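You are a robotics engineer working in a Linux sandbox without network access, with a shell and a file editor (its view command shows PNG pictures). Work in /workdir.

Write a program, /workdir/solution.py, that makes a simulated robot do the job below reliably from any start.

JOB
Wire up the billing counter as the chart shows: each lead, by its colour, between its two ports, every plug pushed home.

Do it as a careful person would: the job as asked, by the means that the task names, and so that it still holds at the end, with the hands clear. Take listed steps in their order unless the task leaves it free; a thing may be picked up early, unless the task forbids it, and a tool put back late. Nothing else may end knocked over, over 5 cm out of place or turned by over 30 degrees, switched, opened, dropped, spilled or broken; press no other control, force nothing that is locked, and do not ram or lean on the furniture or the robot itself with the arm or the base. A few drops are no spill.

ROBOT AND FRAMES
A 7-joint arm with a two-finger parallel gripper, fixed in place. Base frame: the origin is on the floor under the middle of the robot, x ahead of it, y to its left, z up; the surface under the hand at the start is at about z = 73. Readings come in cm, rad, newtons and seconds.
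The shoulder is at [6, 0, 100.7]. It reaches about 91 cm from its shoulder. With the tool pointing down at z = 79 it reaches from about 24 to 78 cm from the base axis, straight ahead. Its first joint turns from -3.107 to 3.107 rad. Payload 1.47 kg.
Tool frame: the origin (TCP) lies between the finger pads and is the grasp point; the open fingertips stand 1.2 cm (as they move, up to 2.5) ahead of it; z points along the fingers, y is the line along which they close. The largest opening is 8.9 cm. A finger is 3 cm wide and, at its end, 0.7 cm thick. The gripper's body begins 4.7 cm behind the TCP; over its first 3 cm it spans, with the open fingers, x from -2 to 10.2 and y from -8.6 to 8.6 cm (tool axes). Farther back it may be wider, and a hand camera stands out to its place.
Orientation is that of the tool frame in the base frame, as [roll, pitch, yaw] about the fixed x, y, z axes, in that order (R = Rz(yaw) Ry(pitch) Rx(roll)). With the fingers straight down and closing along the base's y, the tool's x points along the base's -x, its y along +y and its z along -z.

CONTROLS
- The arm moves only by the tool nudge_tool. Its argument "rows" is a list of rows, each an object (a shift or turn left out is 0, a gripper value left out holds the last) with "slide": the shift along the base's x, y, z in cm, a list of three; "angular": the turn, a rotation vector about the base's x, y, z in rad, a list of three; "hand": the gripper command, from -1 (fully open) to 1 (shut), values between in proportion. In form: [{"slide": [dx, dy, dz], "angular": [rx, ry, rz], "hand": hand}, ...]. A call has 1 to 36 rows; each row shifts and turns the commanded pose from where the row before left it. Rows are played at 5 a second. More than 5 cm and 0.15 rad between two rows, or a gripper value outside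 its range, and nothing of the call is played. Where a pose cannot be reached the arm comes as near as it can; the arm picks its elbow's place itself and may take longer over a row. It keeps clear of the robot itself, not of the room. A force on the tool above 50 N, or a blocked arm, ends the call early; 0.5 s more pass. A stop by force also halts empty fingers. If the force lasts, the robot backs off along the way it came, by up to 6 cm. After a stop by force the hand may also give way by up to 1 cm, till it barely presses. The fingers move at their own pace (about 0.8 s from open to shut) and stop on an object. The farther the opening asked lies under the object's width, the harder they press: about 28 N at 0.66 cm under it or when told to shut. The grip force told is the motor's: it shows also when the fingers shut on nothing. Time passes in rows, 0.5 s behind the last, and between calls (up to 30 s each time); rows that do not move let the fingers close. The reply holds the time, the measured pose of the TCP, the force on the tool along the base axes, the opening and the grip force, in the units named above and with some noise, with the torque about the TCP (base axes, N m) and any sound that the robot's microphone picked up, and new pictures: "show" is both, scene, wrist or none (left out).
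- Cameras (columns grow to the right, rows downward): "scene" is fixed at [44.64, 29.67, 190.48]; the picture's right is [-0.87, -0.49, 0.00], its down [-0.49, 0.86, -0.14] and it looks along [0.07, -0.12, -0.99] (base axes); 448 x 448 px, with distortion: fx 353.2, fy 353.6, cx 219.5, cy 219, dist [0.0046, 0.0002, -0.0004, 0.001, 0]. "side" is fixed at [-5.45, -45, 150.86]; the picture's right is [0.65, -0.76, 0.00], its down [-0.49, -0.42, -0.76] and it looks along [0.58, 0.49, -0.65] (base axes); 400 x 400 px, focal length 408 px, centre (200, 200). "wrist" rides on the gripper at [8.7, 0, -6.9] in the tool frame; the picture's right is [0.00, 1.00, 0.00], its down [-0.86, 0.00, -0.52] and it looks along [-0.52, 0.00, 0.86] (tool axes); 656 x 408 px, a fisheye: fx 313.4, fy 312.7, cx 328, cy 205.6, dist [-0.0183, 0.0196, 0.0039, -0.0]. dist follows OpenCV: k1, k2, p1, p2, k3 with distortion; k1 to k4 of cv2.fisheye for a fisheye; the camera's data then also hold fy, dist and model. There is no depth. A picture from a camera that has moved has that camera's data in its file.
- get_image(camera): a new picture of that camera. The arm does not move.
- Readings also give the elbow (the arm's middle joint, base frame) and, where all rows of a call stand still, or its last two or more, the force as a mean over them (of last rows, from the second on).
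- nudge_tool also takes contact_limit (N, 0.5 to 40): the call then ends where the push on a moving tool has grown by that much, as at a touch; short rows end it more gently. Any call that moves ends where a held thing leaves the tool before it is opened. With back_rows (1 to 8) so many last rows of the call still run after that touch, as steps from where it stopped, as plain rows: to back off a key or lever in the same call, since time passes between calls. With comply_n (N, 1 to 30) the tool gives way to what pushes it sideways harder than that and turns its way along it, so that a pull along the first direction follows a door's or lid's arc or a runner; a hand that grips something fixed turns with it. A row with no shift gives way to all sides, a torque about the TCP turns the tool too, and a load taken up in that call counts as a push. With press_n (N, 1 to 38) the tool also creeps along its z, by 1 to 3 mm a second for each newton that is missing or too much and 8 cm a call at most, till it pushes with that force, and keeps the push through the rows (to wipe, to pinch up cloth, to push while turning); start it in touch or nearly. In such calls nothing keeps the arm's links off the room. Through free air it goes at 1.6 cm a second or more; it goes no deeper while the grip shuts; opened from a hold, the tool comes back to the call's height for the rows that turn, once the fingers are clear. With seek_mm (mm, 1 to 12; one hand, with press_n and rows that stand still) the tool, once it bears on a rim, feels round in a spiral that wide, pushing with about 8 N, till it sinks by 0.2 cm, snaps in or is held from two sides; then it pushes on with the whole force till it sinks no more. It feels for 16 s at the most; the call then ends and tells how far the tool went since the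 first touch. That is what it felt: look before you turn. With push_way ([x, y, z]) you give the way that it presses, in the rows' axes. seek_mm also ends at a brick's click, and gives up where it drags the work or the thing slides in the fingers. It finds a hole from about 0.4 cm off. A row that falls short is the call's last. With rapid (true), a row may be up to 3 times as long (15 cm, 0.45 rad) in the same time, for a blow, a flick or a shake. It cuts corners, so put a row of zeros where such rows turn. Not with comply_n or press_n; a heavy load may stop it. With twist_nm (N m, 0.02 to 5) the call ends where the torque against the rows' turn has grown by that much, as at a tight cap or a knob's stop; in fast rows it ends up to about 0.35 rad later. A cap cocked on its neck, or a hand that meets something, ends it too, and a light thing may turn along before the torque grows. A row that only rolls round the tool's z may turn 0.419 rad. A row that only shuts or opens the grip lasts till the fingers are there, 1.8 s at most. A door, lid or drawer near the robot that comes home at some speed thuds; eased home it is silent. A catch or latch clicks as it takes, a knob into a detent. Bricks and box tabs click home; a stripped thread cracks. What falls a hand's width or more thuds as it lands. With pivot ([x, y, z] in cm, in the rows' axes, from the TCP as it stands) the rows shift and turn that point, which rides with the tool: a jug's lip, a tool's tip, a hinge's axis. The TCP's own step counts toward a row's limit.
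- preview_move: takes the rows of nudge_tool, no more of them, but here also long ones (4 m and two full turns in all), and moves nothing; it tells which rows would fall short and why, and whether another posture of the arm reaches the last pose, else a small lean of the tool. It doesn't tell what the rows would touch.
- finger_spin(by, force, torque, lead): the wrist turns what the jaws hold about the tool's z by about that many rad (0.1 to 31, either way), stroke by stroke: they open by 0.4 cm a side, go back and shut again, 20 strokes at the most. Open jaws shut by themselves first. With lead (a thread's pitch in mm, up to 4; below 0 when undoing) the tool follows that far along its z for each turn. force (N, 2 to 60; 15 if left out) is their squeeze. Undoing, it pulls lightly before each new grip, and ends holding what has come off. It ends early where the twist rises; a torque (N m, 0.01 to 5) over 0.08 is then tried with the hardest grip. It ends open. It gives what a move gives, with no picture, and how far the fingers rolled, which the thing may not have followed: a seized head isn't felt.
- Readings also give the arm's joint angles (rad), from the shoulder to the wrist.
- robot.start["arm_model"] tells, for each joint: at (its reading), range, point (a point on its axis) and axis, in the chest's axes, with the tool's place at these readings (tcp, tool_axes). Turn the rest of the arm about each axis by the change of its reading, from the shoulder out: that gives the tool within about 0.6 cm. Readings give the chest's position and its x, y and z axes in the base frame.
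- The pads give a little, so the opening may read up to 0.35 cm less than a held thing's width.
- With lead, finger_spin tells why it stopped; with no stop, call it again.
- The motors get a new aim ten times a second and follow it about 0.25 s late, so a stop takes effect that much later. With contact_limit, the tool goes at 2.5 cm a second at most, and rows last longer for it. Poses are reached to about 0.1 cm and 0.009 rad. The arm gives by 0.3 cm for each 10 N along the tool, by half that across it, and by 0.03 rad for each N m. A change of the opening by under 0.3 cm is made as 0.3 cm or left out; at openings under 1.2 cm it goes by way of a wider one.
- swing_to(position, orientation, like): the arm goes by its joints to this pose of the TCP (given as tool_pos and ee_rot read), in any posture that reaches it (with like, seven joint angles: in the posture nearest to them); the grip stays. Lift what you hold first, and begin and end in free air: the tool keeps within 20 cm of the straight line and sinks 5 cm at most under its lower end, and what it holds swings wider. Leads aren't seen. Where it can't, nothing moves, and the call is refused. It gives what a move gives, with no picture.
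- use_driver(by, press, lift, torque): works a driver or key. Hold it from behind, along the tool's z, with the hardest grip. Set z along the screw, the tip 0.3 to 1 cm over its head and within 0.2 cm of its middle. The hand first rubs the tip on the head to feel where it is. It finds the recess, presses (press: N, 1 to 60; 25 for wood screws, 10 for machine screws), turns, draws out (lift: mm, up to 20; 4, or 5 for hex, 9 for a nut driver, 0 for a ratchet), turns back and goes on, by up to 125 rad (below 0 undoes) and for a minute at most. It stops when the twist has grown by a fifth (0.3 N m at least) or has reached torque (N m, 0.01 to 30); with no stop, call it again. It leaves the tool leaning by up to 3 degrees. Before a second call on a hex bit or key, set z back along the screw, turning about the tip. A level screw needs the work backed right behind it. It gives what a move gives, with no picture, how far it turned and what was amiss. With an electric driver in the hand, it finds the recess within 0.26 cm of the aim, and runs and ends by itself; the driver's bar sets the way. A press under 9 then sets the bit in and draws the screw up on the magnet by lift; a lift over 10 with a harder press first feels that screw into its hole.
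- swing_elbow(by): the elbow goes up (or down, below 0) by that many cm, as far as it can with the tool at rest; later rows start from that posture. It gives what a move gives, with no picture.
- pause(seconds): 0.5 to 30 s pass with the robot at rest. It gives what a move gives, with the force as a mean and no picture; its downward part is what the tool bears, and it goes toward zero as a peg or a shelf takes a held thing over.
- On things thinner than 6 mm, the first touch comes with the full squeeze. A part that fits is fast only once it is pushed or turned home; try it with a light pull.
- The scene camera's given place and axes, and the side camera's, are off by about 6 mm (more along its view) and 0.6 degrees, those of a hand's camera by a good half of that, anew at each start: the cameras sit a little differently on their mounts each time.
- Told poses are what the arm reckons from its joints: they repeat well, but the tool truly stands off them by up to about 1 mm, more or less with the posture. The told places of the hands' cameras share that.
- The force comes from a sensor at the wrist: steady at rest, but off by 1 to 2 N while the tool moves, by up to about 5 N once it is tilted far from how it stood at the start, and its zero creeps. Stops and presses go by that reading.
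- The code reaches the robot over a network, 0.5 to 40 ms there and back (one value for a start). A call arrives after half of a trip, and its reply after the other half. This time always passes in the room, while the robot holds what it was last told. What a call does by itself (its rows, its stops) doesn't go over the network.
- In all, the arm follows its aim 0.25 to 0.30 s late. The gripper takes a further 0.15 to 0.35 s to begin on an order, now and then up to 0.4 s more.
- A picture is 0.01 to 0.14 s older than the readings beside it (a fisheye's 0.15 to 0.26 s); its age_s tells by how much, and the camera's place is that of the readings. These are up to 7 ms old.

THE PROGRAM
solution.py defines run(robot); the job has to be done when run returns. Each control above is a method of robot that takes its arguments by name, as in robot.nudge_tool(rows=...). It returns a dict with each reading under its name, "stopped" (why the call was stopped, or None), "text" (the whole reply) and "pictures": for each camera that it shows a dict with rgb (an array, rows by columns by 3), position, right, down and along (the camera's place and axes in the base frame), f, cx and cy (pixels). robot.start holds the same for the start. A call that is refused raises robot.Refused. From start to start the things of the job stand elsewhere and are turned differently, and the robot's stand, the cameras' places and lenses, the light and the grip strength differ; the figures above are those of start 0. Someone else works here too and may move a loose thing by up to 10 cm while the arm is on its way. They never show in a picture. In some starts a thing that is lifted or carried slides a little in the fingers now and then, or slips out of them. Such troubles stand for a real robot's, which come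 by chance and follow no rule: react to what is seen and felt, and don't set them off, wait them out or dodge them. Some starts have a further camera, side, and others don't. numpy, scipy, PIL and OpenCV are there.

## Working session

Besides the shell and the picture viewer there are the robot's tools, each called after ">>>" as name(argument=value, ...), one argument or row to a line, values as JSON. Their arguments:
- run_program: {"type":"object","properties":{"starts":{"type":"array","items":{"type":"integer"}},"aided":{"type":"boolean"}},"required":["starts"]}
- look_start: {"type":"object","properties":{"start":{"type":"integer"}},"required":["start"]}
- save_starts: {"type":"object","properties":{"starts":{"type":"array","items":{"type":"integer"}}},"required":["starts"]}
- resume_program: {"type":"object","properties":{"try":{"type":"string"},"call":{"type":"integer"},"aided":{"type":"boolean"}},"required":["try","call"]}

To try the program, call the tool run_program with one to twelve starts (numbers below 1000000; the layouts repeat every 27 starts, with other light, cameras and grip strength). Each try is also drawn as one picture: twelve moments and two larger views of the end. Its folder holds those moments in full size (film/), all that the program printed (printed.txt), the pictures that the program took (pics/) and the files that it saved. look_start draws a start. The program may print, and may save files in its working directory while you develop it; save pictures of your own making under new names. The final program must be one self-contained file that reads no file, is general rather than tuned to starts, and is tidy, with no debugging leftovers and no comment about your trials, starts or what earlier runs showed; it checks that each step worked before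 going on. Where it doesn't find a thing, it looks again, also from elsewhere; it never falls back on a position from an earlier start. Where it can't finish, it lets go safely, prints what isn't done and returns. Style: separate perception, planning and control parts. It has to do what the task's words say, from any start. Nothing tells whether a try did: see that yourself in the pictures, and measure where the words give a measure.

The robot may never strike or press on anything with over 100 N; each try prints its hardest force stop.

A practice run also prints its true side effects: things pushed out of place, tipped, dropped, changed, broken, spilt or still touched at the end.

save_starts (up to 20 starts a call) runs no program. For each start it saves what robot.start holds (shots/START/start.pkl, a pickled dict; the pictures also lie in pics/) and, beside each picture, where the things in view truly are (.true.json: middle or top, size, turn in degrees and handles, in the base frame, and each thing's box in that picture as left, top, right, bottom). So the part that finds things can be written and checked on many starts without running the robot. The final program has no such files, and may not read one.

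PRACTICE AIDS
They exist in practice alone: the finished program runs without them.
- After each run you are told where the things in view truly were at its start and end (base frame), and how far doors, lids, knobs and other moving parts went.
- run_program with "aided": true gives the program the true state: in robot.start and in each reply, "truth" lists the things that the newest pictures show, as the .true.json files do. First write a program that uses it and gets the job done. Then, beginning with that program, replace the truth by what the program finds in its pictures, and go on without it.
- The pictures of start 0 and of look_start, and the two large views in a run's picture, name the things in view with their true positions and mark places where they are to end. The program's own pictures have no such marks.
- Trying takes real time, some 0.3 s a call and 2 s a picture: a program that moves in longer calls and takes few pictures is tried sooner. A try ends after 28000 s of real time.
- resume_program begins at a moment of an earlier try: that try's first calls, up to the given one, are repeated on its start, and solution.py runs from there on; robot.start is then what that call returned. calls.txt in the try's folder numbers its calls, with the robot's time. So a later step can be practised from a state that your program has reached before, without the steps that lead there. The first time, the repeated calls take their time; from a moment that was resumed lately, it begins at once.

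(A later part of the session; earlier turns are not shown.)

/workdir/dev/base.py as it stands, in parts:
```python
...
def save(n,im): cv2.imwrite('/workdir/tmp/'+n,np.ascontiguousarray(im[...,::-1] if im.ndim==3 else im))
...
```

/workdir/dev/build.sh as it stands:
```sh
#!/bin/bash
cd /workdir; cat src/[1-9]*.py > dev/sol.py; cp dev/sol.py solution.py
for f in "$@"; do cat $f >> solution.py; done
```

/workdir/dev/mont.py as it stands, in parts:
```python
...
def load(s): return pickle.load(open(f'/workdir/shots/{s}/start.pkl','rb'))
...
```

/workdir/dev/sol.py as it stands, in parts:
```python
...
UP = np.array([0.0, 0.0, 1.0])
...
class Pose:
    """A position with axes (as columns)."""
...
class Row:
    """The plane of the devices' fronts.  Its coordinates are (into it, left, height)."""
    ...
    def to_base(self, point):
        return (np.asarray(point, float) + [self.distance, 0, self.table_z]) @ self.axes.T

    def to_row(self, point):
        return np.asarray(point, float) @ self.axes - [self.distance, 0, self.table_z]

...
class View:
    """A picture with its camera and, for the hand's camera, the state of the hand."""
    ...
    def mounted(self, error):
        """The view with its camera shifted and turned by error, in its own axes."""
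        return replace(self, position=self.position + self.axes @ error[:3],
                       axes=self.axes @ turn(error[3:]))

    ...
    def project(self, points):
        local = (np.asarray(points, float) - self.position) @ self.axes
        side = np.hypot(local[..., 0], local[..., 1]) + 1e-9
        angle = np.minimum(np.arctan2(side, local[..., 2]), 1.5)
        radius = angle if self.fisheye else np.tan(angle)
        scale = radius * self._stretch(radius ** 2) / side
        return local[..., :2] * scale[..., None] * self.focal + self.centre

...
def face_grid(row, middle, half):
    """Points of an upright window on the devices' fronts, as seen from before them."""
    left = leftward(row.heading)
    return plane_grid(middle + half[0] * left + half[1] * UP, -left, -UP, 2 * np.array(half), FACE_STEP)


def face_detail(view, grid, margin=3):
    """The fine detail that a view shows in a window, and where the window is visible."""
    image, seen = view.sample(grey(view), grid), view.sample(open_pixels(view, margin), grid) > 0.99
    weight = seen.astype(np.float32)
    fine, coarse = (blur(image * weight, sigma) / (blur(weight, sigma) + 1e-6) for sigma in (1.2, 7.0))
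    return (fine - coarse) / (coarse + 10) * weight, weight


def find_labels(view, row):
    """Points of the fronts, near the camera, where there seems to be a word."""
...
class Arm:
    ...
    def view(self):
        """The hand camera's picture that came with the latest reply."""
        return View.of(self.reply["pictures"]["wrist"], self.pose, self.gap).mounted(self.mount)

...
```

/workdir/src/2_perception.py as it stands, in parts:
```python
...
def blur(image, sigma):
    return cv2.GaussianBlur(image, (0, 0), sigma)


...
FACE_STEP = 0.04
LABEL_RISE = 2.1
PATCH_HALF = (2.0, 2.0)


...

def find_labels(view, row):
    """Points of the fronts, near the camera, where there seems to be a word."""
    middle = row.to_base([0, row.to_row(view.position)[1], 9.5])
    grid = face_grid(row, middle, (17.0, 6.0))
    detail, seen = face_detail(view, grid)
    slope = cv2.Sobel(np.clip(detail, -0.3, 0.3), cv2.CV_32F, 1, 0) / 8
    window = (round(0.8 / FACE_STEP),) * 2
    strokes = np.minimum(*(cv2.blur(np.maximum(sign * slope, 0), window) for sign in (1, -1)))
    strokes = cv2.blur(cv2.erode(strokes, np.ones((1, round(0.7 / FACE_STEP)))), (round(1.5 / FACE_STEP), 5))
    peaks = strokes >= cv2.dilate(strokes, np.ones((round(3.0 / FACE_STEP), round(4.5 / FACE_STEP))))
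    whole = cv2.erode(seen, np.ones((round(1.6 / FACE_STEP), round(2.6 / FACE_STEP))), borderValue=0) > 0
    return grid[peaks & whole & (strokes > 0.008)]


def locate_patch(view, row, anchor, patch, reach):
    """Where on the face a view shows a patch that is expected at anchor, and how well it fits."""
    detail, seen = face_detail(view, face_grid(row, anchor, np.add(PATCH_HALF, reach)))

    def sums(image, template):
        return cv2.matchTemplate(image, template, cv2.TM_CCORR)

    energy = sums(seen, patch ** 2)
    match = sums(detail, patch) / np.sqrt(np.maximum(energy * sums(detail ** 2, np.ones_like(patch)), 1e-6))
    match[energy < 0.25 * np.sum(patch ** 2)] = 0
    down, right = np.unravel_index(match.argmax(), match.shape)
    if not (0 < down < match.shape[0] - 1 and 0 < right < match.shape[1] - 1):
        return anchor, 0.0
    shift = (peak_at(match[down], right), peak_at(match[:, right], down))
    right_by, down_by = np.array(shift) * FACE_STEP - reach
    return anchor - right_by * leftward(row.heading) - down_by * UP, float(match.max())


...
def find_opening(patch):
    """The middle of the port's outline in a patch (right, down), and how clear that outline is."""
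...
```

>>> run_program(
  starts=[0,1,2,3,4,5,6,7,8,9,10,11],
)

```text
start 0: the program ran to its end; ended at 55 s after 21 calls; force stops 0; side effects: none; picture: runs/012_start0/film.png
truly, at the start (base frame, cm): yellow lead middle [34.6, 40.2, 73.4]; yellow plug middle [46.5, 48.9, 73.7], turned -66.0 degrees; yellow plug middle [48.0, 42.4, 73.8], turned -64.0 degrees; blue lead middle [42.4, 34.3, 73.3]; blue plug middle [56.4, 34.1, 73.6], turned -100.0 degrees; blue plug middle [54.6, 27.2, 73.6], turned -106.0 degrees; purple lead middle [36.5, 10.2, 73.4]; purple plug middle [49.9, 14.8, 73.6], turned -86.0 degrees; purple plug middle [50.2, 7.5, 73.6], turned -85.0 degrees; green lead middle [42.5, 4.1, 73.3]; green plug middle [56.6, 1.9, 73.7], turned -114.0 degrees; green plug middle [53.7, -4.7, 73.7], turned -114.0 degrees; red lead middle [35.6, -16.5, 73.3]; red plug middle [46.8, -8.0, 73.7], turned -68.0 degrees; red plug middle [49.6, -14.7, 73.7], turned -68.0 degrees; orange lead middle [34.1, -26.5, 73.3]
truly, at the end (base frame, cm): yellow lead middle [34.6, 40.2, 73.4]; yellow plug middle [46.5, 48.9, 73.7], turned -66.0 degrees; yellow plug middle [48.0, 42.4, 73.8], turned -64.0 degrees; blue lead middle [42.4, 34.3, 73.3]; blue plug middle [56.4, 34.1, 73.6], turned -100.0 degrees; blue plug middle [54.6, 27.2, 73.6], turned -106.0 degrees; purple lead middle [36.5, 10.2, 73.4]; purple plug middle [49.9, 14.8, 73.6], turned -86.0 degrees; purple plug middle [50.2, 7.5, 73.6], turned -85.0 degrees; green lead middle [42.5, 4.1, 73.3]; green plug middle [56.6, 1.9, 73.7], turned -114.0 degrees; green plug middle [53.7, -4.7, 73.7], turned -114.0 degrees; red lead middle [35.6, -16.5, 73.3]; red plug middle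 [46.8, -8.0, 73.7], turned -68.0 degrees; red plug middle [49.6, -14.7, 73.7], turned -68.0 degrees; orange lead middle [34.1, -26.5, 73.3]
Row(heading=np.float64(0.0015780313304698456), distance=61.415545030924754, table_z=73.0) [-0.113, -0.042, 0.3876, -0.0013, -0.0015, 0.0108] 13 13
dist 55.43558024990991 ends -29.62198972022945 49.412873761455614

start 1: the program ran to its end; ended at 40 s after 15 calls; force stops 0; side effects: none; picture: runs/012_start1/film.png
truly, at the start (base frame, cm): yellow lead middle [43.4, 57.9, 73.3]; yellow plug middle [57.7, 58.4, 73.7], turned -103.0 degrees; yellow plug middle [56.1, 51.4, 73.7], turned -102.0 degrees; blue lead middle [38.5, 47.8, 73.3]; blue plug middle [51.5, 42.4, 73.6], turned -127.0 degrees; blue plug middle [47.1, 36.6, 73.6], turned -127.0 degrees; purple lead middle [38.6, 31.7, 73.3]; purple plug middle [52.0, 27.4, 73.6], turned -123.0 degrees; purple plug middle [48.1, 21.3, 73.6], turned -123.0 degrees; green lead middle [38.4, 14.4, 73.3]; green plug middle [52.6, 13.1, 73.7], turned -110.0 degrees; green plug middle [50.2, 6.3, 73.7], turned -110.0 degrees; red lead middle [38.6, -3.8, 73.3]; red plug middle [52.5, -5.8, 73.7], turned -113.0 degrees; red plug middle [49.7, -12.4, 73.7], turned -113.0 degrees; orange lead middle [43.0, -17.8, 73.3]
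truly, at the end (base frame, cm): yellow lead middle [43.4, 57.9, 73.3]; yellow plug middle [57.7, 58.4, 73.7], turned -103.0 degrees; yellow plug middle [56.1, 51.4, 73.7], turned -102.0 degrees; blue lead middle [38.5, 47.8, 73.3]; blue plug middle [51.5, 42.4, 73.6], turned -127.0 degrees; blue plug middle [47.1, 36.6, 73.6], turned -127.0 degrees; purple lead middle [38.6, 31.7, 73.3]; purple plug middle [52.0, 27.4, 73.6], turned -123.0 degrees; purple plug middle [48.1, 21.3, 73.6], turned -123.0 degrees; green lead middle [38.4, 14.4, 73.3]; green plug middle [52.6, 13.1, 73.7], turned -110.0 degrees; green plug middle [50.2, 6.3, 73.7], turned -110.0 degrees; red lead middle [38.6, -3.8, 73.3]; red plug middle [52.5, -5.8, 73.7], turned -113.0 degrees; red plug middle [49.7, -12.4, 73.7], turned -113.0 degrees; orange lead middle [43.0, -17.8, 73.3]
Row(heading=np.float64(0.0022106406017898803), distance=61.5022789809212, table_z=73.0) [0.2114, -0.0762, 0.0211, -0.0004, 0.0023, -0.0027] 8 7
dist 55.50228833617771 ends -12.479904189207447 24.388760723307705

start 2: the program ran to its end; ended at 49 s after 19 calls; force stops 0; side effects: none; picture: runs/012_start2/film.png
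truly, at the start (base frame, cm): yellow lead middle [40.1, 42.8, 73.3]; yellow plug middle [54.2, 44.9, 73.7], turned -96.0 degrees; yellow plug middle [53.4, 37.7, 73.7], turned -96.0 degrees; blue lead middle [42.1, 22.2, 73.3]; blue plug middle [55.4, 26.8, 73.6], turned -86.0 degrees; blue plug middle [56.0, 19.7, 73.6], turned -86.0 degrees; purple lead middle [39.1, 11.7, 73.3]; purple plug middle [53.1, 9.6, 73.6], turned -113.0 degrees; purple plug middle [50.2, 3.0, 73.6], turned -113.0 degrees; green lead middle [41.1, -6.2, 73.3]; green plug middle [54.6, -1.9, 73.7], turned -87.0 degrees; green plug middle [55.0, -9.1, 73.7], turned -87.0 degrees; red lead middle [38.7, -16.8, 73.4]; red plug middle [52.7, -12.8, 73.7], turned -91.0 degrees; red plug middle [51.8, -19.9, 73.7], turned -87.0 degrees; orange lead middle [36.3, -26.1, 73.4]
truly, at the end (base frame, cm): yellow lead middle [40.1, 42.8, 73.3]; yellow plug middle [54.2, 44.9, 73.7], turned -96.0 degrees; yellow plug middle [53.4, 37.7, 73.7], turned -96.0 degrees; blue lead middle [42.1, 22.2, 73.3]; blue plug middle [55.4, 26.8, 73.6], turned -86.0 degrees; blue plug middle [56.0, 19.7, 73.6], turned -86.0 degrees; purple lead middle [39.1, 11.7, 73.3]; purple plug middle [53.1, 9.6, 73.6], turned -113.0 degrees; purple plug middle [50.2, 3.0, 73.6], turned -113.0 degrees; green lead middle [41.1, -6.2, 73.3]; green plug middle [54.6, -1.9, 73.7], turned -87.0 degrees; green plug middle [55.0, -9.1, 73.7], turned -87.0 degrees; red lead middle [38.7, -16.8, 73.4]; red plug middle [52.7, -12.8, 73.7], turned -91.0 degrees; red plug middle [51.8, -19.9, 73.7], turned -87.0 degrees; orange lead middle [36.3, -26.1, 73.4]
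Row(heading=np.float64(-0.0013860189958606133), distance=61.52096284224536, table_z=73.0) [0.0538, 0.005, 0.1701, -0.0001, 0.0016, -0.0019] 11 11
dist 55.520985792020454 ends -22.424042086289912 44.57791371951215

start 3: the program ran to its end; ended at 51 s after 21 calls; force stops 0; side effects: none; picture: runs/012_start3/film.png
truly, at the start (base frame, cm): yellow lead middle [37.1, 39.3, 73.4]; yellow plug middle [48.2, 47.9, 73.7], turned -66.0 degrees; yellow plug middle [51.4, 41.5, 73.8], turned -67.0 degrees; blue lead middle [39.4, 36.9, 73.4]; blue plug middle [53.3, 33.6, 73.6], turned -115.0 degrees; blue plug middle [49.7, 27.4, 73.6], turned -121.0 degrees; purple lead middle [35.7, 21.8, 73.3]; purple plug middle [49.8, 21.2, 73.6], turned -107.0 degrees; purple plug middle [47.7, 14.3, 73.6], turned -107.0 degrees; green lead middle [27.5, 5.9, 73.3]; green plug middle [41.0, 10.1, 73.7], turned -87.0 degrees; green plug middle [41.4, 2.9, 73.7], turned -87.0 degrees; red lead middle [38.4, -13.6, 73.3]; red plug middle [51.9, -9.5, 73.7], turned -88.0 degrees; red plug middle [52.2, -16.7, 73.7], turned -88.0 degrees; orange lead middle [44.4, -43.0, 73.3]
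truly, at the end (base frame, cm): yellow lead middle [37.1, 39.3, 73.4]; yellow plug middle [48.2, 47.9, 73.7], turned -66.0 degrees; yellow plug middle [51.4, 41.5, 73.8], turned -67.0 degrees; blue lead middle [39.4, 36.9, 73.4]; blue plug middle [53.3, 33.6, 73.6], turned -115.0 degrees; blue plug middle [49.7, 27.4, 73.6], turned -121.0 degrees; purple lead middle [35.7, 21.8, 73.3]; purple plug middle [49.8, 21.2, 73.6], turned -107.0 degrees; purple plug middle [47.7, 14.3, 73.6], turned -107.0 degrees; green lead middle [27.5, 5.9, 73.3]; green plug middle [41.0, 10.1, 73.7], turned -87.0 degrees; green plug middle [41.4, 2.9, 73.7], turned -87.0 degrees; red lead middle [38.4, -13.6, 73.3]; red plug middle [51.9, -9.5, 73.7], turned -88.0 degrees; red plug middle [52.2, -16.7, 73.7], turned -88.0 degrees; orange lead middle [44.4, -43.0, 73.3]
Row(heading=np.float64(0.00019307283037097505), distance=56.40610454905018, table_z=73.0) [0.1746, 0.0687, -0.5216, -0.0035, -0.0025, 0.0026] 11 13
dist 50.40610419750674 ends -29.479883855785506 49.52453248643795

start 4: the program ran to its end; ended at 48 s after 20 calls; force stops 0; side effects: none; picture: runs/012_start4/film.png
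truly, at the start (base frame, cm): yellow lead middle [29.9, 46.3, 73.3]; yellow plug middle [43.2, 51.4, 73.7], turned -84.0 degrees; yellow plug middle [44.0, 44.2, 73.7], turned -84.0 degrees; blue lead middle [35.0, 27.1, 73.3]; blue plug middle [47.9, 32.6, 73.6], turned -82.0 degrees; blue plug middle [49.0, 25.5, 73.6], turned -82.0 degrees; purple lead middle [31.3, 15.0, 73.3]; purple plug middle [44.7, 20.9, 73.6], turned -79.0 degrees; purple plug middle [44.7, 14.3, 73.6], turned -78.0 degrees; green lead middle [35.1, 6.0, 73.4]; green plug middle [49.3, 7.3, 73.7], turned -99.0 degrees; green plug middle [48.1, 0.4, 73.7], turned -105.0 degrees; red lead middle [35.4, -8.1, 73.3]; red plug middle [48.4, -13.6, 73.7], turned -128.0 degrees; red plug middle [44.0, -19.3, 73.7], turned -128.0 degrees; orange lead middle [37.5, -26.3, 73.3]
truly, at the end (base frame, cm): yellow lead middle [29.9, 46.3, 73.3]; yellow plug middle [43.2, 51.4, 73.7], turned -84.0 degrees; yellow plug middle [44.0, 44.2, 73.7], turned -84.0 degrees; blue lead middle [35.0, 27.1, 73.3]; blue plug middle [47.9, 32.6, 73.6], turned -82.0 degrees; blue plug middle [49.0, 25.5, 73.6], turned -82.0 degrees; purple lead middle [31.3, 15.0, 73.3]; purple plug middle [44.7, 20.9, 73.6], turned -79.0 degrees; purple plug middle [44.7, 14.3, 73.6], turned -78.0 degrees; green lead middle [35.1, 6.0, 73.4]; green plug middle [49.3, 7.3, 73.7], turned -99.0 degrees; green plug middle [48.1, 0.4, 73.7], turned -105.0 degrees; red lead middle [35.4, -8.1, 73.3]; red plug middle [48.4, -13.6, 73.7], turned -128.0 degrees; red plug middle [44.0, -19.3, 73.7], turned -128.0 degrees; orange lead middle [37.5, -26.3, 73.3]
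Row(heading=np.float64(0.0006122773415722171), distance=56.48173840857984, table_z=73.0) [-0.0321, 0.1604, -0.2947, 0.0007, 0.0022, 0.004] 10 12
dist 50.461745659752296 ends -17.630228356263675 49.30994116416488

start 5: the program ran to its end; ended at 54 s after 22 calls; force stops 0; side effects: none; picture: runs/012_start5/film.png
truly, at the start (base frame, cm): yellow lead middle [13.5, 47.1, 73.3]; yellow plug middle [12.0, 61.3, 73.7], turned -9.0 degrees; yellow plug middle [19.1, 60.3, 73.7], turned -9.0 degrees; blue lead middle [19.2, 34.5, 73.3]; blue plug middle [21.6, 49.0, 73.6], turned -19.0 degrees; blue plug middle [27.3, 45.0, 73.6], turned -27.0 degrees; purple lead middle [31.5, 34.2, 73.3]; purple plug middle [37.0, 47.1, 73.6], turned -36.0 degrees; purple plug middle [42.8, 42.8, 73.6], turned -42.0 degrees; green lead middle [38.0, 19.2, 73.3]; green plug middle [47.4, 29.9, 73.7], turned -56.0 degrees; green plug middle [51.4, 24.0, 73.7], turned -56.0 degrees; red lead middle [59.6, 8.6, 73.8]; red plug middle [59.5, 22.6, 73.7], turned -15.0 degrees; red plug middle [66.5, 20.7, 73.7], turned -15.0 degrees; orange lead middle [50.0, 4.3, 73.3]
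truly, at the end (base frame, cm): yellow lead middle [13.5, 47.1, 73.3]; yellow plug middle [12.0, 61.3, 73.7], turned -9.0 degrees; yellow plug middle [19.1, 60.3, 73.7], turned -9.0 degrees; blue lead middle [19.2, 34.5, 73.3]; blue plug middle [21.6, 49.0, 73.6], turned -19.0 degrees; blue plug middle [27.3, 45.0, 73.6], turned -27.0 degrees; purple lead middle [31.5, 34.2, 73.3]; purple plug middle [37.0, 47.1, 73.6], turned -36.0 degrees; purple plug middle [42.8, 42.8, 73.6], turned -42.0 degrees; green lead middle [38.0, 19.2, 73.3]; green plug middle [47.4, 29.9, 73.7], turned -56.0 degrees; green plug middle [51.4, 24.0, 73.7], turned -56.0 degrees; red lead middle [59.6, 8.6, 73.8]; red plug middle [59.5, 22.6, 73.7], turned -15.0 degrees; red plug middle [66.5, 20.7, 73.7], turned -15.0 degrees; orange lead middle [50.0, 4.3, 73.3]
Row(heading=np.float64(0.7864746076005239), distance=66.47878408577951, table_z=73.0) [0.1077, 0.0668, -1.0433, 0.0019, 0.0107, -0.0043] 12 14
dist 62.219492019039535 ends -40.37095661100642 38.69153066267756

start 6: the program ran to its end; ended at 57 s after 22 calls; force stops 0; side effects: none; picture: runs/012_start6/film.png
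truly, at the start (base frame, cm): yellow lead middle [45.4, 31.9, 73.3]; yellow plug middle [54.1, 43.2, 73.7], turned -52.0 degrees; yellow plug middle [58.5, 37.5, 73.7], turned -52.0 degrees; blue lead middle [28.6, 14.4, 73.2]; blue plug middle [42.7, 14.7, 73.6], turned -103.0 degrees; blue plug middle [41.0, 7.7, 73.6], turned -104.0 degrees; purple lead middle [41.2, 8.1, 73.3]; purple plug middle [55.1, 10.4, 73.6], turned -95.0 degrees; purple plug middle [54.4, 3.3, 73.6], turned -95.0 degrees; green lead middle [42.9, -14.2, 73.7]; green plug middle [52.0, -3.5, 73.7], turned -55.0 degrees; green plug middle [56.1, -9.4, 73.7], turned -55.0 degrees; red lead middle [31.9, -16.0, 73.3]; red plug middle [45.8, -18.2, 73.7], turned -114.0 degrees; red plug middle [42.9, -24.8, 73.7], turned -114.0 degrees; orange lead middle [42.9, -35.6, 73.3]
truly, at the end (base frame, cm): yellow lead middle [45.4, 31.9, 73.3]; yellow plug middle [54.1, 43.2, 73.7], turned -52.0 degrees; yellow plug middle [58.5, 37.5, 73.7], turned -52.0 degrees; blue lead middle [28.6, 14.4, 73.2]; blue plug middle [42.7, 14.7, 73.6], turned -103.0 degrees; blue plug middle [41.0, 7.7, 73.6], turned -104.0 degrees; purple lead middle [41.2, 8.1, 73.3]; purple plug middle [55.1, 10.4, 73.6], turned -95.0 degrees; purple plug middle [54.4, 3.3, 73.6], turned -95.0 degrees; green lead middle [42.9, -14.2, 73.7]; green plug middle [52.0, -3.5, 73.7], turned -55.0 degrees; green plug middle [56.1, -9.4, 73.7], turned -55.0 degrees; red lead middle [31.9, -16.0, 73.3]; red plug middle [45.8, -18.2, 73.7], turned -114.0 degrees; red plug middle [42.9, -24.8, 73.7], turned -114.0 degrees; orange lead middle [42.9, -35.6, 73.3]
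Row(heading=np.float64(0.0009758348921419482), distance=61.54688181208089, table_z=73.0) [-0.2153, 0.1731, 0.4871, -0.0019, 0.0005, -0.0041] 12 14
dist 55.5468749104945 ends -39.413131558950994 39.5890380435597

start 7: the program ran to its end; ended at 52 s after 19 calls; force stops 0; side effects: none; picture: runs/012_start7/film.png
truly, at the start (base frame, cm): yellow lead middle [-2.5, 60.3, 73.3]; yellow plug middle [8.6, 69.2, 73.7], turned -66.0 degrees; yellow plug middle [11.6, 62.7, 73.7], turned -66.0 degrees; blue lead middle [19.5, 47.6, 73.3]; blue plug middle [27.4, 59.3, 73.6], turned -49.0 degrees; blue plug middle [32.1, 53.8, 73.6], turned -49.0 degrees; purple lead middle [26.7, 35.9, 73.3]; purple plug middle [34.1, 47.9, 73.6], turned -46.0 degrees; purple plug middle [39.1, 42.6, 73.6], turned -46.0 degrees; green lead middle [37.2, 27.5, 73.3]; green plug middle [42.5, 40.7, 73.7], turned -37.0 degrees; green plug middle [48.3, 36.4, 73.7], turned -37.0 degrees; red lead middle [47.4, 13.6, 73.3]; red plug middle [53.8, 26.1, 73.7], turned -42.0 degrees; red plug middle [59.1, 21.3, 73.7], turned -42.0 degrees; orange lead middle [62.4, -5.0, 73.3]
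truly, at the end (base frame, cm): yellow lead middle [-2.5, 60.3, 73.3]; yellow plug middle [8.6, 69.2, 73.7], turned -66.0 degrees; yellow plug middle [11.6, 62.7, 73.7], turned -66.0 degrees; blue lead middle [19.5, 47.6, 73.3]; blue plug middle [27.4, 59.3, 73.6], turned -49.0 degrees; blue plug middle [32.1, 53.8, 73.6], turned -49.0 degrees; purple lead middle [26.7, 35.9, 73.3]; purple plug middle [34.1, 47.9, 73.6], turned -46.0 degrees; purple plug middle [39.1, 42.6, 73.6], turned -46.0 degrees; green lead middle [37.2, 27.5, 73.3]; green plug middle [42.5, 40.7, 73.7], turned -37.0 degrees; green plug middle [48.3, 36.4, 73.7], turned -37.0 degrees; red lead middle [47.4, 13.6, 73.3]; red plug middle [53.8, 26.1, 73.7], turned -42.0 degrees; red plug middle [59.1, 21.3, 73.7], turned -42.0 degrees; orange lead middle [62.4, -5.0, 73.3]
Row(heading=np.float64(0.7861868782500898), distance=66.49372042253992, table_z=73.0) [-0.1562, 0.1348, 0.3276, 0.0052, 0.0003, 0.0035] 11 11
dist 62.26148162285573 ends -23.263885691097805 43.75047295454186

start 8: the program ran to its end; ended at 49 s after 19 calls; force stops 0; side effects: none; picture: runs/012_start8/film.png
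truly, at the start (base frame, cm): yellow lead middle [31.2, 43.3, 73.3]; yellow plug middle [45.3, 45.8, 73.7], turned -94.0 degrees; yellow plug middle [44.7, 38.6, 73.7], turned -94.0 degrees; blue lead middle [34.2, 27.9, 73.4]; blue plug middle [48.3, 29.2, 73.6], turned -102.0 degrees; blue plug middle [46.9, 22.0, 73.6], turned -97.0 degrees; purple lead middle [43.8, 22.0, 73.3]; purple plug middle [58.0, 23.9, 73.6], turned -96.0 degrees; purple plug middle [56.6, 16.8, 73.6], turned -96.0 degrees; green lead middle [40.4, -5.6, 73.3]; green plug middle [53.7, -0.9, 73.7], turned -92.0 degrees; green plug middle [54.5, -8.2, 73.7], turned -84.0 degrees; red lead middle [30.2, -7.7, 73.3]; red plug middle [43.4, -4.7, 73.7], turned -98.0 degrees; red plug middle [44.1, -12.2, 73.7], turned -92.0 degrees; orange lead middle [33.3, -27.6, 73.3]
truly, at the end (base frame, cm): yellow lead middle [31.2, 43.3, 73.3]; yellow plug middle [45.3, 45.8, 73.7], turned -94.0 degrees; yellow plug middle [44.7, 38.6, 73.7], turned -94.0 degrees; blue lead middle [34.2, 27.9, 73.4]; blue plug middle [48.3, 29.2, 73.6], turned -102.0 degrees; blue plug middle [46.9, 22.0, 73.6], turned -97.0 degrees; purple lead middle [43.8, 22.0, 73.3]; purple plug middle [58.0, 23.9, 73.6], turned -96.0 degrees; purple plug middle [56.6, 16.8, 73.6], turned -96.0 degrees; green lead middle [40.4, -5.6, 73.3]; green plug middle [53.7, -0.9, 73.7], turned -92.0 degrees; green plug middle [54.5, -8.2, 73.7], turned -84.0 degrees; red lead middle [30.2, -7.7, 73.3]; red plug middle [43.4, -4.7, 73.7], turned -98.0 degrees; red plug middle [44.1, -12.2, 73.7], turned -92.0 degrees; orange lead middle [33.3, -27.6, 73.3]
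Row(heading=np.float64(0.001595301777749102), distance=61.618799626468444, table_z=73.0) [0.1347, -0.0783, 0.066, 0.0015, 0.0057, -0.0002] 11 11
dist 55.608835351454424 ends -22.653955928679835 44.40241004690863

start 9: the program ran to its end; ended at 48 s after 19 calls; force stops 0; side effects: none; picture: runs/012_start9/film.png
truly, at the start (base frame, cm): yellow lead middle [40.6, 47.0, 73.3]; yellow plug middle [54.9, 46.7, 73.7], turned -106.0 degrees; yellow plug middle [53.0, 39.8, 73.7], turned -106.0 degrees; blue lead middle [32.5, 27.4, 73.4]; blue plug middle [46.7, 27.7, 73.6], turned -104.0 degrees; blue plug middle [44.9, 20.7, 73.6], turned -104.0 degrees; purple lead middle [39.5, 17.5, 73.3]; purple plug middle [52.5, 13.3, 73.6], turned -126.0 degrees; purple plug middle [49.2, 6.9, 73.6], turned -123.0 degrees; green lead middle [34.1, -2.1, 73.3]; green plug middle [48.2, 0.5, 73.7], turned -94.0 degrees; green plug middle [47.6, -6.7, 73.7], turned -95.0 degrees; red lead middle [46.3, -13.5, 73.3]; red plug middle [59.5, -18.6, 73.7], turned -126.0 degrees; red plug middle [55.3, -24.4, 73.7], turned -126.0 degrees; orange lead middle [34.7, -25.3, 73.3]
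truly, at the end (base frame, cm): yellow lead middle [40.6, 47.0, 73.3]; yellow plug middle [54.9, 46.7, 73.7], turned -106.0 degrees; yellow plug middle [53.0, 39.8, 73.7], turned -106.0 degrees; blue lead middle [32.5, 27.4, 73.4]; blue plug middle [46.7, 27.7, 73.6], turned -104.0 degrees; blue plug middle [44.9, 20.7, 73.6], turned -104.0 degrees; purple lead middle [39.5, 17.5, 73.3]; purple plug middle [52.5, 13.3, 73.6], turned -126.0 degrees; purple plug middle [49.2, 6.9, 73.6], turned -123.0 degrees; green lead middle [34.1, -2.1, 73.3]; green plug middle [48.2, 0.5, 73.7], turned -94.0 degrees; green plug middle [47.6, -6.7, 73.7], turned -95.0 degrees; red lead middle [46.3, -13.5, 73.3]; red plug middle [59.5, -18.6, 73.7], turned -126.0 degrees; red plug middle [55.3, -24.4, 73.7], turned -126.0 degrees; orange lead middle [34.7, -25.3, 73.3]
Row(heading=np.float64(0.00018244875032182354), distance=61.41182972139165, table_z=73.0) [-0.2175, 0.1158, -0.0494, 0.0047, 0.0002, 0.0021] 11 11
dist 55.40183303251871 ends -22.548383009748253 44.40176179985415

start 10: the program ran to its end; ended at 56 s after 24 calls; force stops 0; side effects: none; picture: runs/012_start10/film.png
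truly, at the start (base frame, cm): yellow lead middle [41.8, 60.7, 73.3]; yellow plug middle [56.1, 61.0, 73.7], turned -103.0 degrees; yellow plug middle [54.5, 54.0, 73.7], turned -103.0 degrees; blue lead middle [40.8, 39.9, 73.3]; blue plug middle [54.5, 43.5, 73.6], turned -90.0 degrees; blue plug middle [54.5, 36.3, 73.6], turned -90.0 degrees; purple lead middle [42.1, 28.8, 73.3]; purple plug middle [56.1, 27.4, 73.6], turned -110.0 degrees; purple plug middle [53.6, 20.6, 73.6], turned -110.0 degrees; green lead middle [38.4, 13.5, 73.3]; green plug middle [52.5, 11.2, 73.7], turned -114.0 degrees; green plug middle [49.6, 4.7, 73.7], turned -114.0 degrees; red lead middle [35.4, 0.0, 73.3]; red plug middle [48.8, -4.0, 73.7], turned -121.0 degrees; red plug middle [45.3, -10.0, 73.7], turned -126.0 degrees; orange lead middle [42.6, -14.1, 73.3]
truly, at the end (base frame, cm): yellow lead middle [41.8, 60.7, 73.3]; yellow plug middle [56.1, 61.0, 73.7], turned -103.0 degrees; yellow plug middle [54.5, 54.0, 73.7], turned -103.0 degrees; blue lead middle [40.8, 39.9, 73.3]; blue plug middle [54.5, 43.5, 73.6], turned -90.0 degrees; blue plug middle [54.5, 36.3, 73.6], turned -90.0 degrees; purple lead middle [42.1, 28.8, 73.3]; purple plug middle [56.1, 27.4, 73.6], turned -110.0 degrees; purple plug middle [53.6, 20.6, 73.6], turned -110.0 degrees; green lead middle [38.4, 13.5, 73.3]; green plug middle [52.5, 11.2, 73.7], turned -114.0 degrees; green plug middle [49.6, 4.7, 73.7], turned -114.0 degrees; red lead middle [35.4, 0.0, 73.3]; red plug middle [48.8, -4.0, 73.7], turned -121.0 degrees; red plug middle [45.3, -10.0, 73.7], turned -126.0 degrees; orange lead middle [42.6, -14.1, 73.3]
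Row(heading=np.float64(0.0008042003613896076), distance=61.42068460554392, table_z=73.0) [-0.0555, 0.1556, -0.4315, 0.0015, -0.0012, -0.0013] 12 16
dist 55.43067850052204 ends -24.580155870656377 54.33138472238707

start 11: the program ran to its end; ended at 44 s after 19 calls; force stops 0; side effects: none; picture: runs/012_start11/film.png
truly, at the start (base frame, cm): yellow lead middle [29.8, 49.9, 73.3]; yellow plug middle [43.0, 44.4, 73.7], turned -127.0 degrees; yellow plug middle [38.6, 38.6, 73.7], turned -127.0 degrees; blue lead middle [25.8, 25.2, 73.4]; blue plug middle [39.8, 27.4, 73.7], turned -96.0 degrees; blue plug middle [39.0, 20.2, 73.6], turned -96.0 degrees; purple lead middle [37.4, 28.7, 73.3]; purple plug middle [51.0, 24.8, 73.6], turned -121.0 degrees; purple plug middle [47.3, 18.6, 73.6], turned -121.0 degrees; green lead middle [36.9, -7.2, 73.4]; green plug middle [48.6, 0.7, 73.7], turned -69.0 degrees; green plug middle [51.2, -5.9, 73.7], turned -74.0 degrees; red lead middle [37.7, -14.5, 73.4]; red plug middle [51.6, -18.9, 73.7], turned -112.0 degrees; red plug middle [47.1, -24.1, 73.7], turned -123.0 degrees; orange lead middle [22.7, -23.2, 73.1]
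truly, at the end (base frame, cm): yellow lead middle [29.8, 49.9, 73.3]; yellow plug middle [43.0, 44.4, 73.7], turned -127.0 degrees; yellow plug middle [38.6, 38.6, 73.7], turned -127.0 degrees; blue lead middle [25.8, 25.2, 73.4]; blue plug middle [39.8, 27.4, 73.7], turned -96.0 degrees; blue plug middle [39.0, 20.2, 73.6], turned -96.0 degrees; purple lead middle [37.4, 28.7, 73.3]; purple plug middle [51.0, 24.8, 73.6], turned -121.0 degrees; purple plug middle [47.3, 18.6, 73.6], turned -121.0 degrees; green lead middle [36.9, -7.2, 73.4]; green plug middle [48.6, 0.7, 73.7], turned -69.0 degrees; green plug middle [51.2, -5.9, 73.7], turned -74.0 degrees; red lead middle [37.7, -14.5, 73.4]; red plug middle [51.6, -18.9, 73.7], turned -112.0 degrees; red plug middle [47.1, -24.1, 73.7], turned -123.0 degrees; orange lead middle [22.7, -23.2, 73.1]
Row(heading=np.float64(-6.623223742390017e-05), distance=56.43193817829536, table_z=73.0) [0.0081, -0.1636, 0.1661, 0.0002, -0.0018, -0.0006] 11 11
dist 50.45193768804662 ends -22.490982815926902 44.49119536064308
```

```bash
cd /workdir; cat runs/012_start10/log.txt; cat > dev/surv.py <<'E'
import sys,glob,time,pickle; sys.path.insert(0,'/workdir/dev')
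from sol import *; from base import loadpic,save,gam
np.set_printoptions(precision=3,suppress=True,linewidth=200)
def unflat(V): return [View(**dict(v,tool=Pose(**v['tool']))) for v in V]
def ld(d):
    v,e,r=pickle.load(open(d+'/survey.pkl','rb')); return unflat(v),unflat(e),Row(**r)
def ldc(d):
    e,r,m,p=pickle.load(open(d+'/chart.pkl','rb')); return unflat(e),Row(**r),m,p
LOW=np.array([0,-10,-20,-52.75,-61.05,-67.05,-79.05]); UPP=-30.13-4.2*np.arange(5)
E
cat > dev/t_lab.py <<'E'
from surv import *
import sol
out=[]
for s in (1,3,4,7):
    V,E,row=ld(f'/workdir/runs/012_start{s}')
    for v in V[:7]:
        middle = row.to_base([0, row.to_row(v.position)[1], 9.5]); g=face_grid(row,middle,(17.,6.))
        d,seen=face_detail(v,g); im=cv2.cvtColor(np.clip(128+300*d,0,255).astype(np.uint8),cv2.COLOR_GRAY2RGB)
        for p in find_labels(v,row):
            i=np.unravel_index(np.linalg.norm(g-p,axis=2).argmin(),g.shape[:2]); cv2.circle(im,(int(i[1]),int(i[0])),30,(255,0,0),2)
        out.append(cv2.resize(im,None,fx=0.55,fy=0.55,interpolation=cv2.INTER_AREA))
save('s.png',np.hstack([np.vstack(out[i:i+7]) for i in range(0,28,7)]))
E
cd dev; python t_lab.py
```

```text
hub t 1.5 [ 39.69 -18.6   96.97] [-0.53 -0.29  0.02  2.33  0.01  1.1   2.65] None
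station -3.4 t 5.0 [52.68 -4.24 88.46] [-0.33 -0.05  0.23  2.45  0.16  0.45  2.8 ] None
station -10.4 t 6.8 [ 52.55 -11.39  90.53] [-0.4   0.03  0.13  2.23  0.13  0.77  2.4 ] None
station -17.4 t 8.7 [ 52.44 -18.2   83.01] [-0.35  0.17 -0.03  2.38 -0.41  0.3   3.04] None
station -24.4 t 10.9 [ 52.29 -25.35  88.51] [-0.66  0.13  0.11  2.23  0.47  0.52  2.49] None
station -31.4 t 12.9 [ 52.16 -32.32  88.47] [-0.72  0.27  0.06  2.02  0.31  0.66  2.15] None
station -38.4 t 14.7 [ 52.06 -39.3   90.55] [-0.76  0.46  0.02  1.62  0.15  1.    1.93] None
station -45.4 t 16.6 [ 51.93 -46.23  82.98] [-0.73  0.57 -0.06  1.78  0.09  0.46  2.17] None
station -52.4 t 18.8 [ 51.82 -53.28  88.52] [-0.96  0.76  0.02  1.26  0.39  0.97  2.29] None
hub t 26.5 [40.31 17.48 96.94] [ 0.44 -0.28  0.03  2.33  0.01  1.1  -2.66] None
station 3.6 t 30.0 [52.75  2.63 88.58] [ 0.25 -0.05 -0.18  2.46 -0.16  0.45 -2.81] None
station 10.6 t 31.8 [52.96  9.77 90.47] [ 0.32  0.03 -0.08  2.23 -0.13  0.76 -2.4 ] None
station 17.6 t 33.6 [53.07 16.62 82.98] [ 0.27  0.17  0.07  2.38  0.38  0.3  -3.  ] None
station 24.6 t 35.8 [53.18 23.71 88.52] [ 0.57  0.14 -0.06  2.23 -0.46  0.52 -2.51] None
station 31.6 t 37.8 [53.3  30.66 88.47] [ 0.7   0.27 -0.07  2.01 -0.3   0.67 -2.15] None
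station 38.6 t 39.6 [53.39 37.67 90.52] [ 0.74  0.46 -0.03  1.62 -0.14  1.   -1.93] None
station 45.6 t 41.7 [53.58 44.64 83.01] [ 0.68  0.57  0.09  1.78 -0.13  0.46 -2.15] None
station 52.6 t 43.9 [53.62 51.67 88.54] [ 0.91  0.76  0.01  1.25 -0.41  0.98 -2.28] None
unreachable 59.61453839151089 t 43.9 [53.62 51.67 88.54] [ 0.91  0.76  0.01  1.25 -0.41  0.98 -2.28] None
really t 43.9 [53.62 51.67 88.54] [ 0.91  0.76  0.01  1.25 -0.41  0.98 -2.28] None
chart t 55.5 [ 44.36  14.9  119.99] [ 0.36 -0.63  0.11  2.18 -0.25  1.01 -2.61] None
```

View /workdir/tmp/s.png

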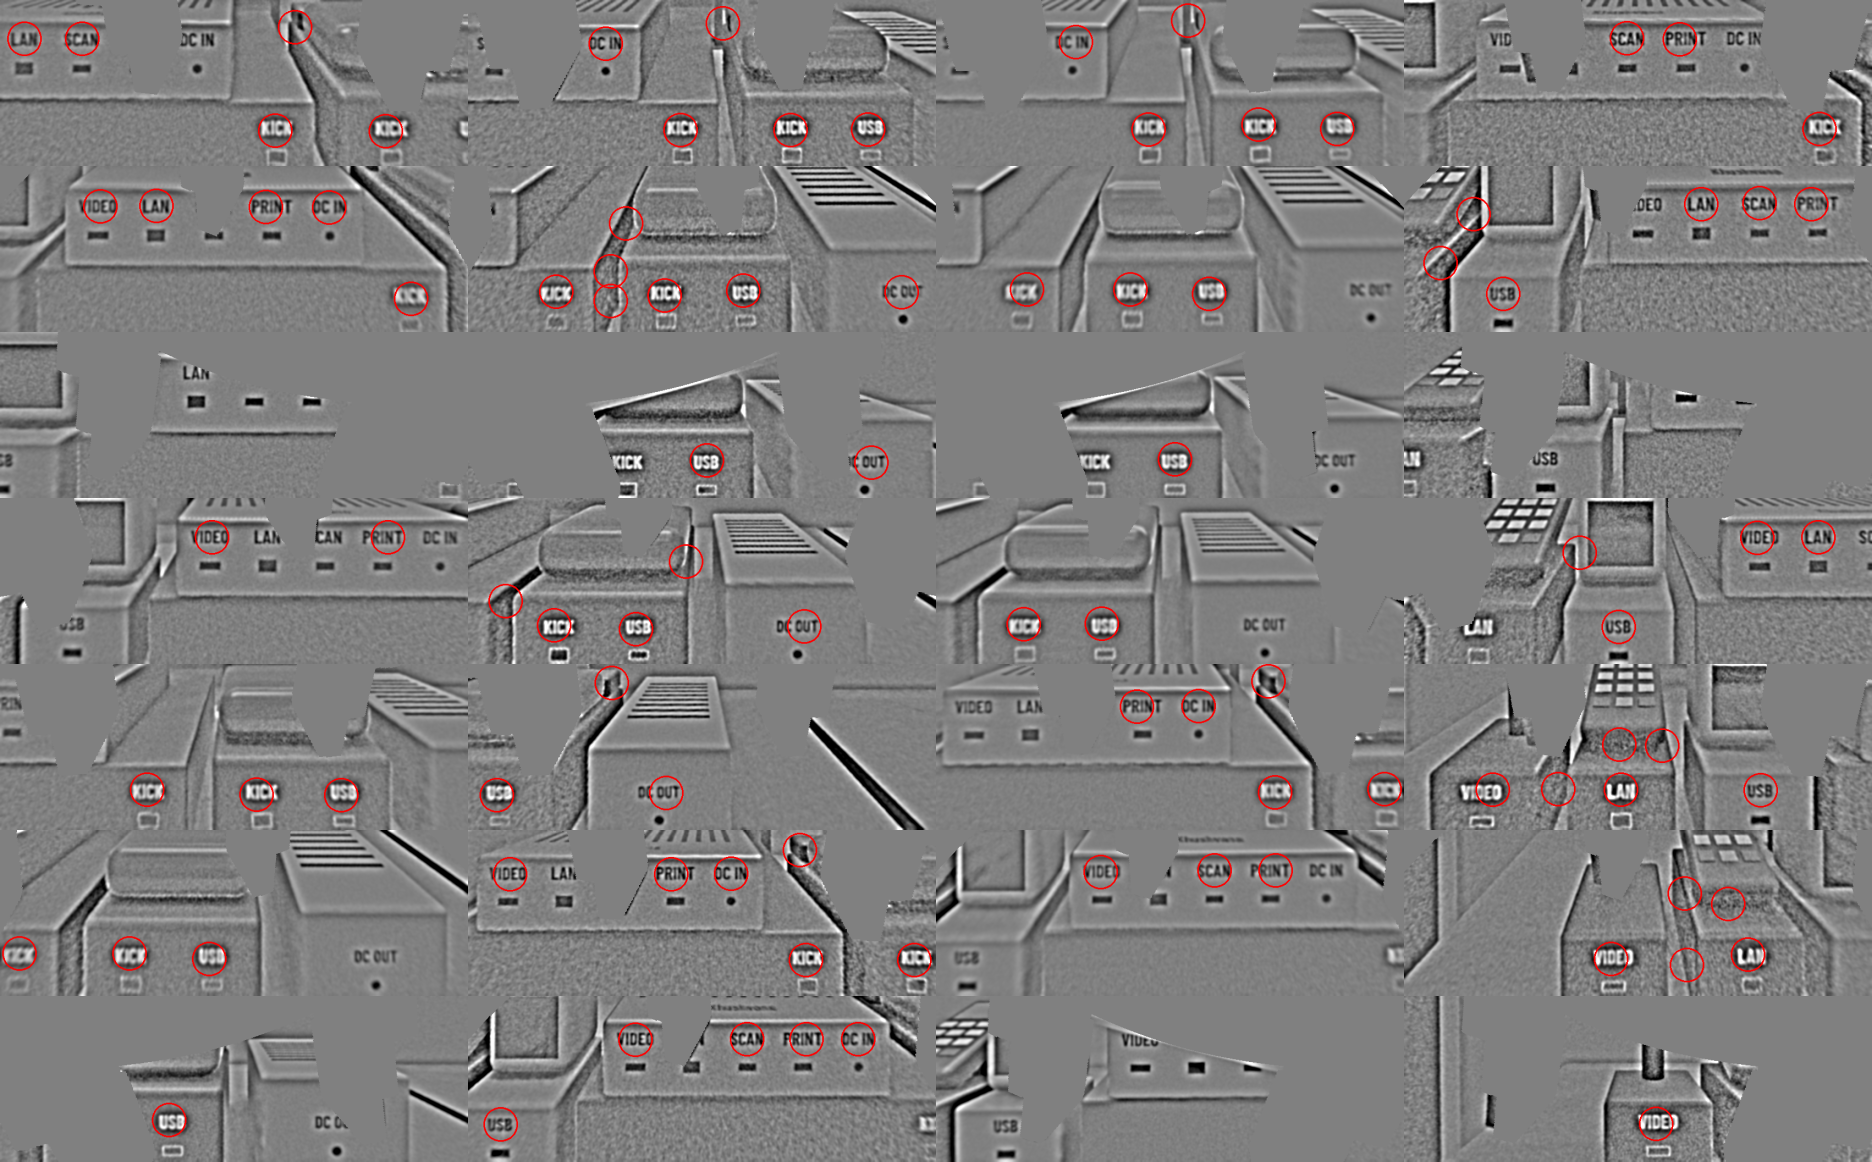

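```bash
cd /workdir; python - <<'E'
s=open('src/2_perception.py').read()
a=s.index("def find_labels"); b=s.index("def locate_patch")
s=s[:a]+'''def face_window(width, height):
    return round(width / FACE_STEP), round(height / FACE_STEP)


def find_labels(view, row, least=LABEL_CLEARNESS):
    """Points of the fronts, near the camera, where a word stands over a plain strip."""
    grid = face_grid(row, row.to_base([0, row.to_row(view.position)[1], 9.5]), (18.0, 6.5))
    detail, seen = face_detail(view, grid)
    down, right = np.gradient(cv2.blur(detail, face_window(0.04, 0.28)))
    strokes = np.minimum(*(cv2.blur(np.maximum(sign * right, 0), face_window(0.84, 0.76)) for sign in (1, -1)))
    word = cv2.blur(cv2.erode(strokes, np.ones(face_window(0.76, 0.04)[::-1])), face_window(1.48, 0.2))
    busy = cv2.blur(np.abs(right) + np.abs(down), face_window(2.2, 0.28))
    clearness = word / (np.roll(busy, -round(1.15 / FACE_STEP), 0) + 0.002)
    peaks = word >= cv2.dilate(word, np.ones(face_window(4.5, 2.0)[::-1]))
    whole = cv2.erode(seen, np.ones(face_window(2.2, 2.6)[::-1]), borderValue=0) > 0
    found = peaks & whole & (clearness > least)
    return (grid[found], clearness[found]) if least < 0.1 else grid[found]


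'''+s[b:]
s=s.replace("LABEL_RISE = 2.1\n","LABEL_RISE = 2.1\nLABEL_CLEARNESS = 0.5\n")
open('src/2_perception.py','w').write(s)
E
bash dev/build.sh; cat > dev/t_lab.py <<'E'
from surv import *
T=[];F=[]
for s in range(12):
    d=f'/workdir/runs/012_start{s}'
    V,E,row=ld(d); _,r2,m,P=ldc(d)
    loc=np.array([r2.to_row(p['centre']) for p in P]); top=loc[loc[:,2]>9]
    # offset from the terminal
    cand=[(np.sum(np.abs(loc[:,1,None]-(o+np.r_[LOW,UPP])).min(1)<0.5),o) for o in (loc[:,1,None]-np.r_[LOW,UPP]).ravel()]
    o=max(cand)[1]
    tr=r2.to_base([[0,o+y,6.15] for y in LOW]+[[0,o+y,12.55] for y in UPP]); best=np.zeros((12,2)); f=[]
    for v in V:
        pts,c=find_labels(v,row,0.05)
        px=v.mounted(m).project(tr)
        for p,k in zip(pts,c):
            dd=np.linalg.norm(px-v.project(p),axis=1)
            if dd.min()<14: i=dd.argmin(); best[i]=sorted([*best[i],k])[::-1][:2]
            else: f.append(k)
    print(s,best[:,0].round(1),'2nd',best[:,1].round(1),'false',np.sort(f)[::-1][:4].round(2))
E
cd dev; python t_lab.py
```

```text
0 [1.1 1.  1.7 0.9 0.9 1.  2.  2.4 2.  1.9 1.8 1.4] 2nd [1.1 0.9 1.5 0.8 0.7 0.8 2.  1.5 1.6 1.8 1.6 1.2] false [0.6  0.5  0.49 0.48]
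1 [0.  0.  0.8 1.  1.1 1.  1.1 3.  2.4 1.7 2.1 2. ] 2nd [0.  0.  0.  0.9 0.7 0.8 0.  2.2 1.5 0.  1.9 1.4] false [0.71 0.69 0.64 0.58]
2 [1.4 1.6 2.2 1.1 1.5 1.4 0.  3.  2.2 2.8 3.4 2. ] 2nd [1.4 1.3 2.  1.1 1.4 1.3 0.  0.  2.2 2.7 3.  1.8] false [0.64 0.57 0.5  0.49]
3 [1.4 1.6 2.1 1.4 1.1 1.  1.8 3.2 0.  2.2 2.  1.6] 2nd [1.3 1.3 2.  1.  0.9 0.9 1.7 1.8 0.  2.2 2.  1.5] false [0.7  0.68 0.57 0.51]
4 [1.8 1.1 1.6 1.3 1.  1.  1.2 2.7 2.5 2.8 2.2 1.9] 2nd [1.6 1.1 1.  1.1 0.9 0.9 0.9 1.1 0.  2.1 2.1 1.7] false [0.85 0.85 0.85 0.63]
5 [2.4 2.6 2.  1.7 1.9 1.4 2.6 3.  2.  2.9 2.6 2.1] 2nd [2.  2.3 1.7 1.5 1.3 1.2 2.4 2.6 2.  2.6 2.5 2. ] false [0.97 0.92 0.81 0.81]
6 [3.7 2.4 4.1 2.9 2.5 2.2 3.9 4.8 3.5 4.4 4.3 3.5] 2nd [2.4 2.3 4.  2.9 2.2 1.8 3.7 4.4 3.  4.4 3.8 2.9] false [0.76 0.73 0.72 0.71]
7 [1.2 1.2 1.9 0.8 1.  0.8 0.  2.3 1.9 1.8 1.9 1.5] 2nd [1.1 1.  1.7 0.6 0.8 0.7 0.  0.  1.7 1.6 1.6 1.4] false [0.56 0.52 0.46 0.44]
8 [2.2 1.7 2.5 1.8 1.9 1.4 0.  3.5 2.9 2.9 2.9 2.1] 2nd [1.7 1.6 2.  1.4 1.7 1.1 0.  0.  2.7 2.8 2.6 1.9] false [0.66 0.65 0.63 0.56]
9 [1.1 1.  1.7 0.8 1.1 1.2 0.  2.1 2.2 2.4 2.1 1.8] 2nd [0.6 0.9 1.3 0.7 1.  0.4 0.  0.  2.  2.  2.  0.8] false [0.74 0.72 0.67 0.52]
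10 [2.2 3.7 3.6 1.9 2.3 1.8 2.8 5.  2.8 3.4 3.3 3. ] 2nd [1.8 3.7 2.6 1.3 1.9 1.6 2.6 4.7 2.7 0.  0.  2.9] false [1.26 0.96 0.9  0.89]
11 [1.9 1.6 2.3 1.2 1.6 1.1 0.  3.1 2.4 2.6 2.6 1.9] 2nd [1.  1.1 2.1 1.2 1.2 1.  0.  0.  2.1 2.5 2.3 1.8] false [0.76 0.72 0.66 0.56]
```

```bash
cd /workdir; cat > dev/t_lab.py <<'E'
from surv import *
for s in range(12):
    d=f'/workdir/runs/012_start{s}'
    V,E,row=ld(d); _,r2,m,P=ldc(d)
    loc=np.array([r2.to_row(p['centre']) for p in P]); top=loc[loc[:,2]>9]
    cand=[(np.sum(np.abs(loc[:,1,None]-(o+np.r_[LOW,UPP])).min(1)<0.5),o) for o in (loc[:,1,None]-np.r_[LOW,UPP]).ravel()]
    o=max(cand)[1]
    tr=r2.to_base([[0,o+y,6.15] for y in LOW]+[[0,o+y,12.55] for y in UPP]); t=[]; f=[]
    for v in V:
        pts,c=find_labels(v,row,0.05)
        px=v.mounted(m).project(tr)
        for p,k in zip(pts,c):
            if k<0.5: continue
            patch=face_detail(v,face_grid(row,p-UP*1.05,PATCH_HALF))[0]
            cl=find_opening(patch)[1]; dn,rt=np.gradient(patch); busy=np.mean((np.abs(dn)+np.abs(rt))[48:58,20:80])+0.002
            dd=np.linalg.norm(px-v.project(p),axis=1)
            (t if dd.min()<14 else f).append((cl/busy,k,cl))
    t=np.array(t);f=np.array(f).reshape(-1,3)
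    print(s,'true',np.sort(t[:,0])[:6].round(1),np.sort(t[:,2])[:3],'false',np.sort(f[:,0])[::-1][:5].round(1),np.sort(f[:,2])[::-1][:3],len(t),len(f))
E
cd dev; python t_lab.py
```

```text
0 true [1.2 1.2 1.3 1.3 1.3 1.4] [0.026 0.036 0.038] false [1.] [0.019] 38 1
1 true [1.  1.1 1.4 1.5 1.8 1.9] [0.016 0.019 0.025] false [2.  1.7 1.7 1.4 0.8] [0.017 0.013 0.013] 21 6
2 true [1.5 1.6 1.6 1.6 1.6 1.8] [0.029 0.029 0.035] false [2.6 1.9 1.8] [0.018 0.018 0.016] 31 3
3 true [1.1 1.3 1.4 1.5 1.6 1.6] [0.027 0.028 0.04 ] false [1.7 1.5 1.4 0.9] [0.018 0.017 0.017] 38 4
4 true [1.1 1.6 1.6 1.6 1.7 1.7] [0.02  0.022 0.024] false [2.2 1.8 1.8 1.5 1.3] [0.012 0.011 0.01 ] 35 9
5 true [1.6 1.6 2.2 2.2 2.3 2.3] [0.026 0.028 0.033] false [6.3 6.  5.3 5.2 5.2] [0.045 0.035 0.031] 42 18
6 true [1.7 2.  2.2 2.5 2.6 2.8] [0.027 0.038 0.04 ] false [8.9 6.2 5.6 4.2 3.9] [0.045 0.032 0.03 ] 40 13
7 true [1.1 1.2 1.4 1.4 1.6 1.8] [0.036 0.036 0.04 ] false [2.  1.1] [0.034 0.018] 28 2
8 true [1.4 1.5 2.2 2.3 2.3 2.3] [0.027 0.036 0.036] false [3.9 3.4 1.9 1.9 1.9] [0.031 0.027 0.017] 30 5
9 true [1.3 1.3 1.4 1.4 1.8 1.8] [0.023 0.023 0.027] false [1.7 1.5 1.5 0.5] [0.011 0.011 0.01 ] 26 4
10 true [2.  2.  2.1 2.5 2.8 3.3] [0.032 0.039 0.043] false [10.3  6.7  6.3  6.2  6.1] [0.049 0.048 0.042] 34 28
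11 true [1.7 1.8 1.8 2.1 2.1 2.1] [0.033 0.037 0.042] false [4.1 3.9 3.6 3.3 3. ] [0.029 0.027 0.026] 32 8
```

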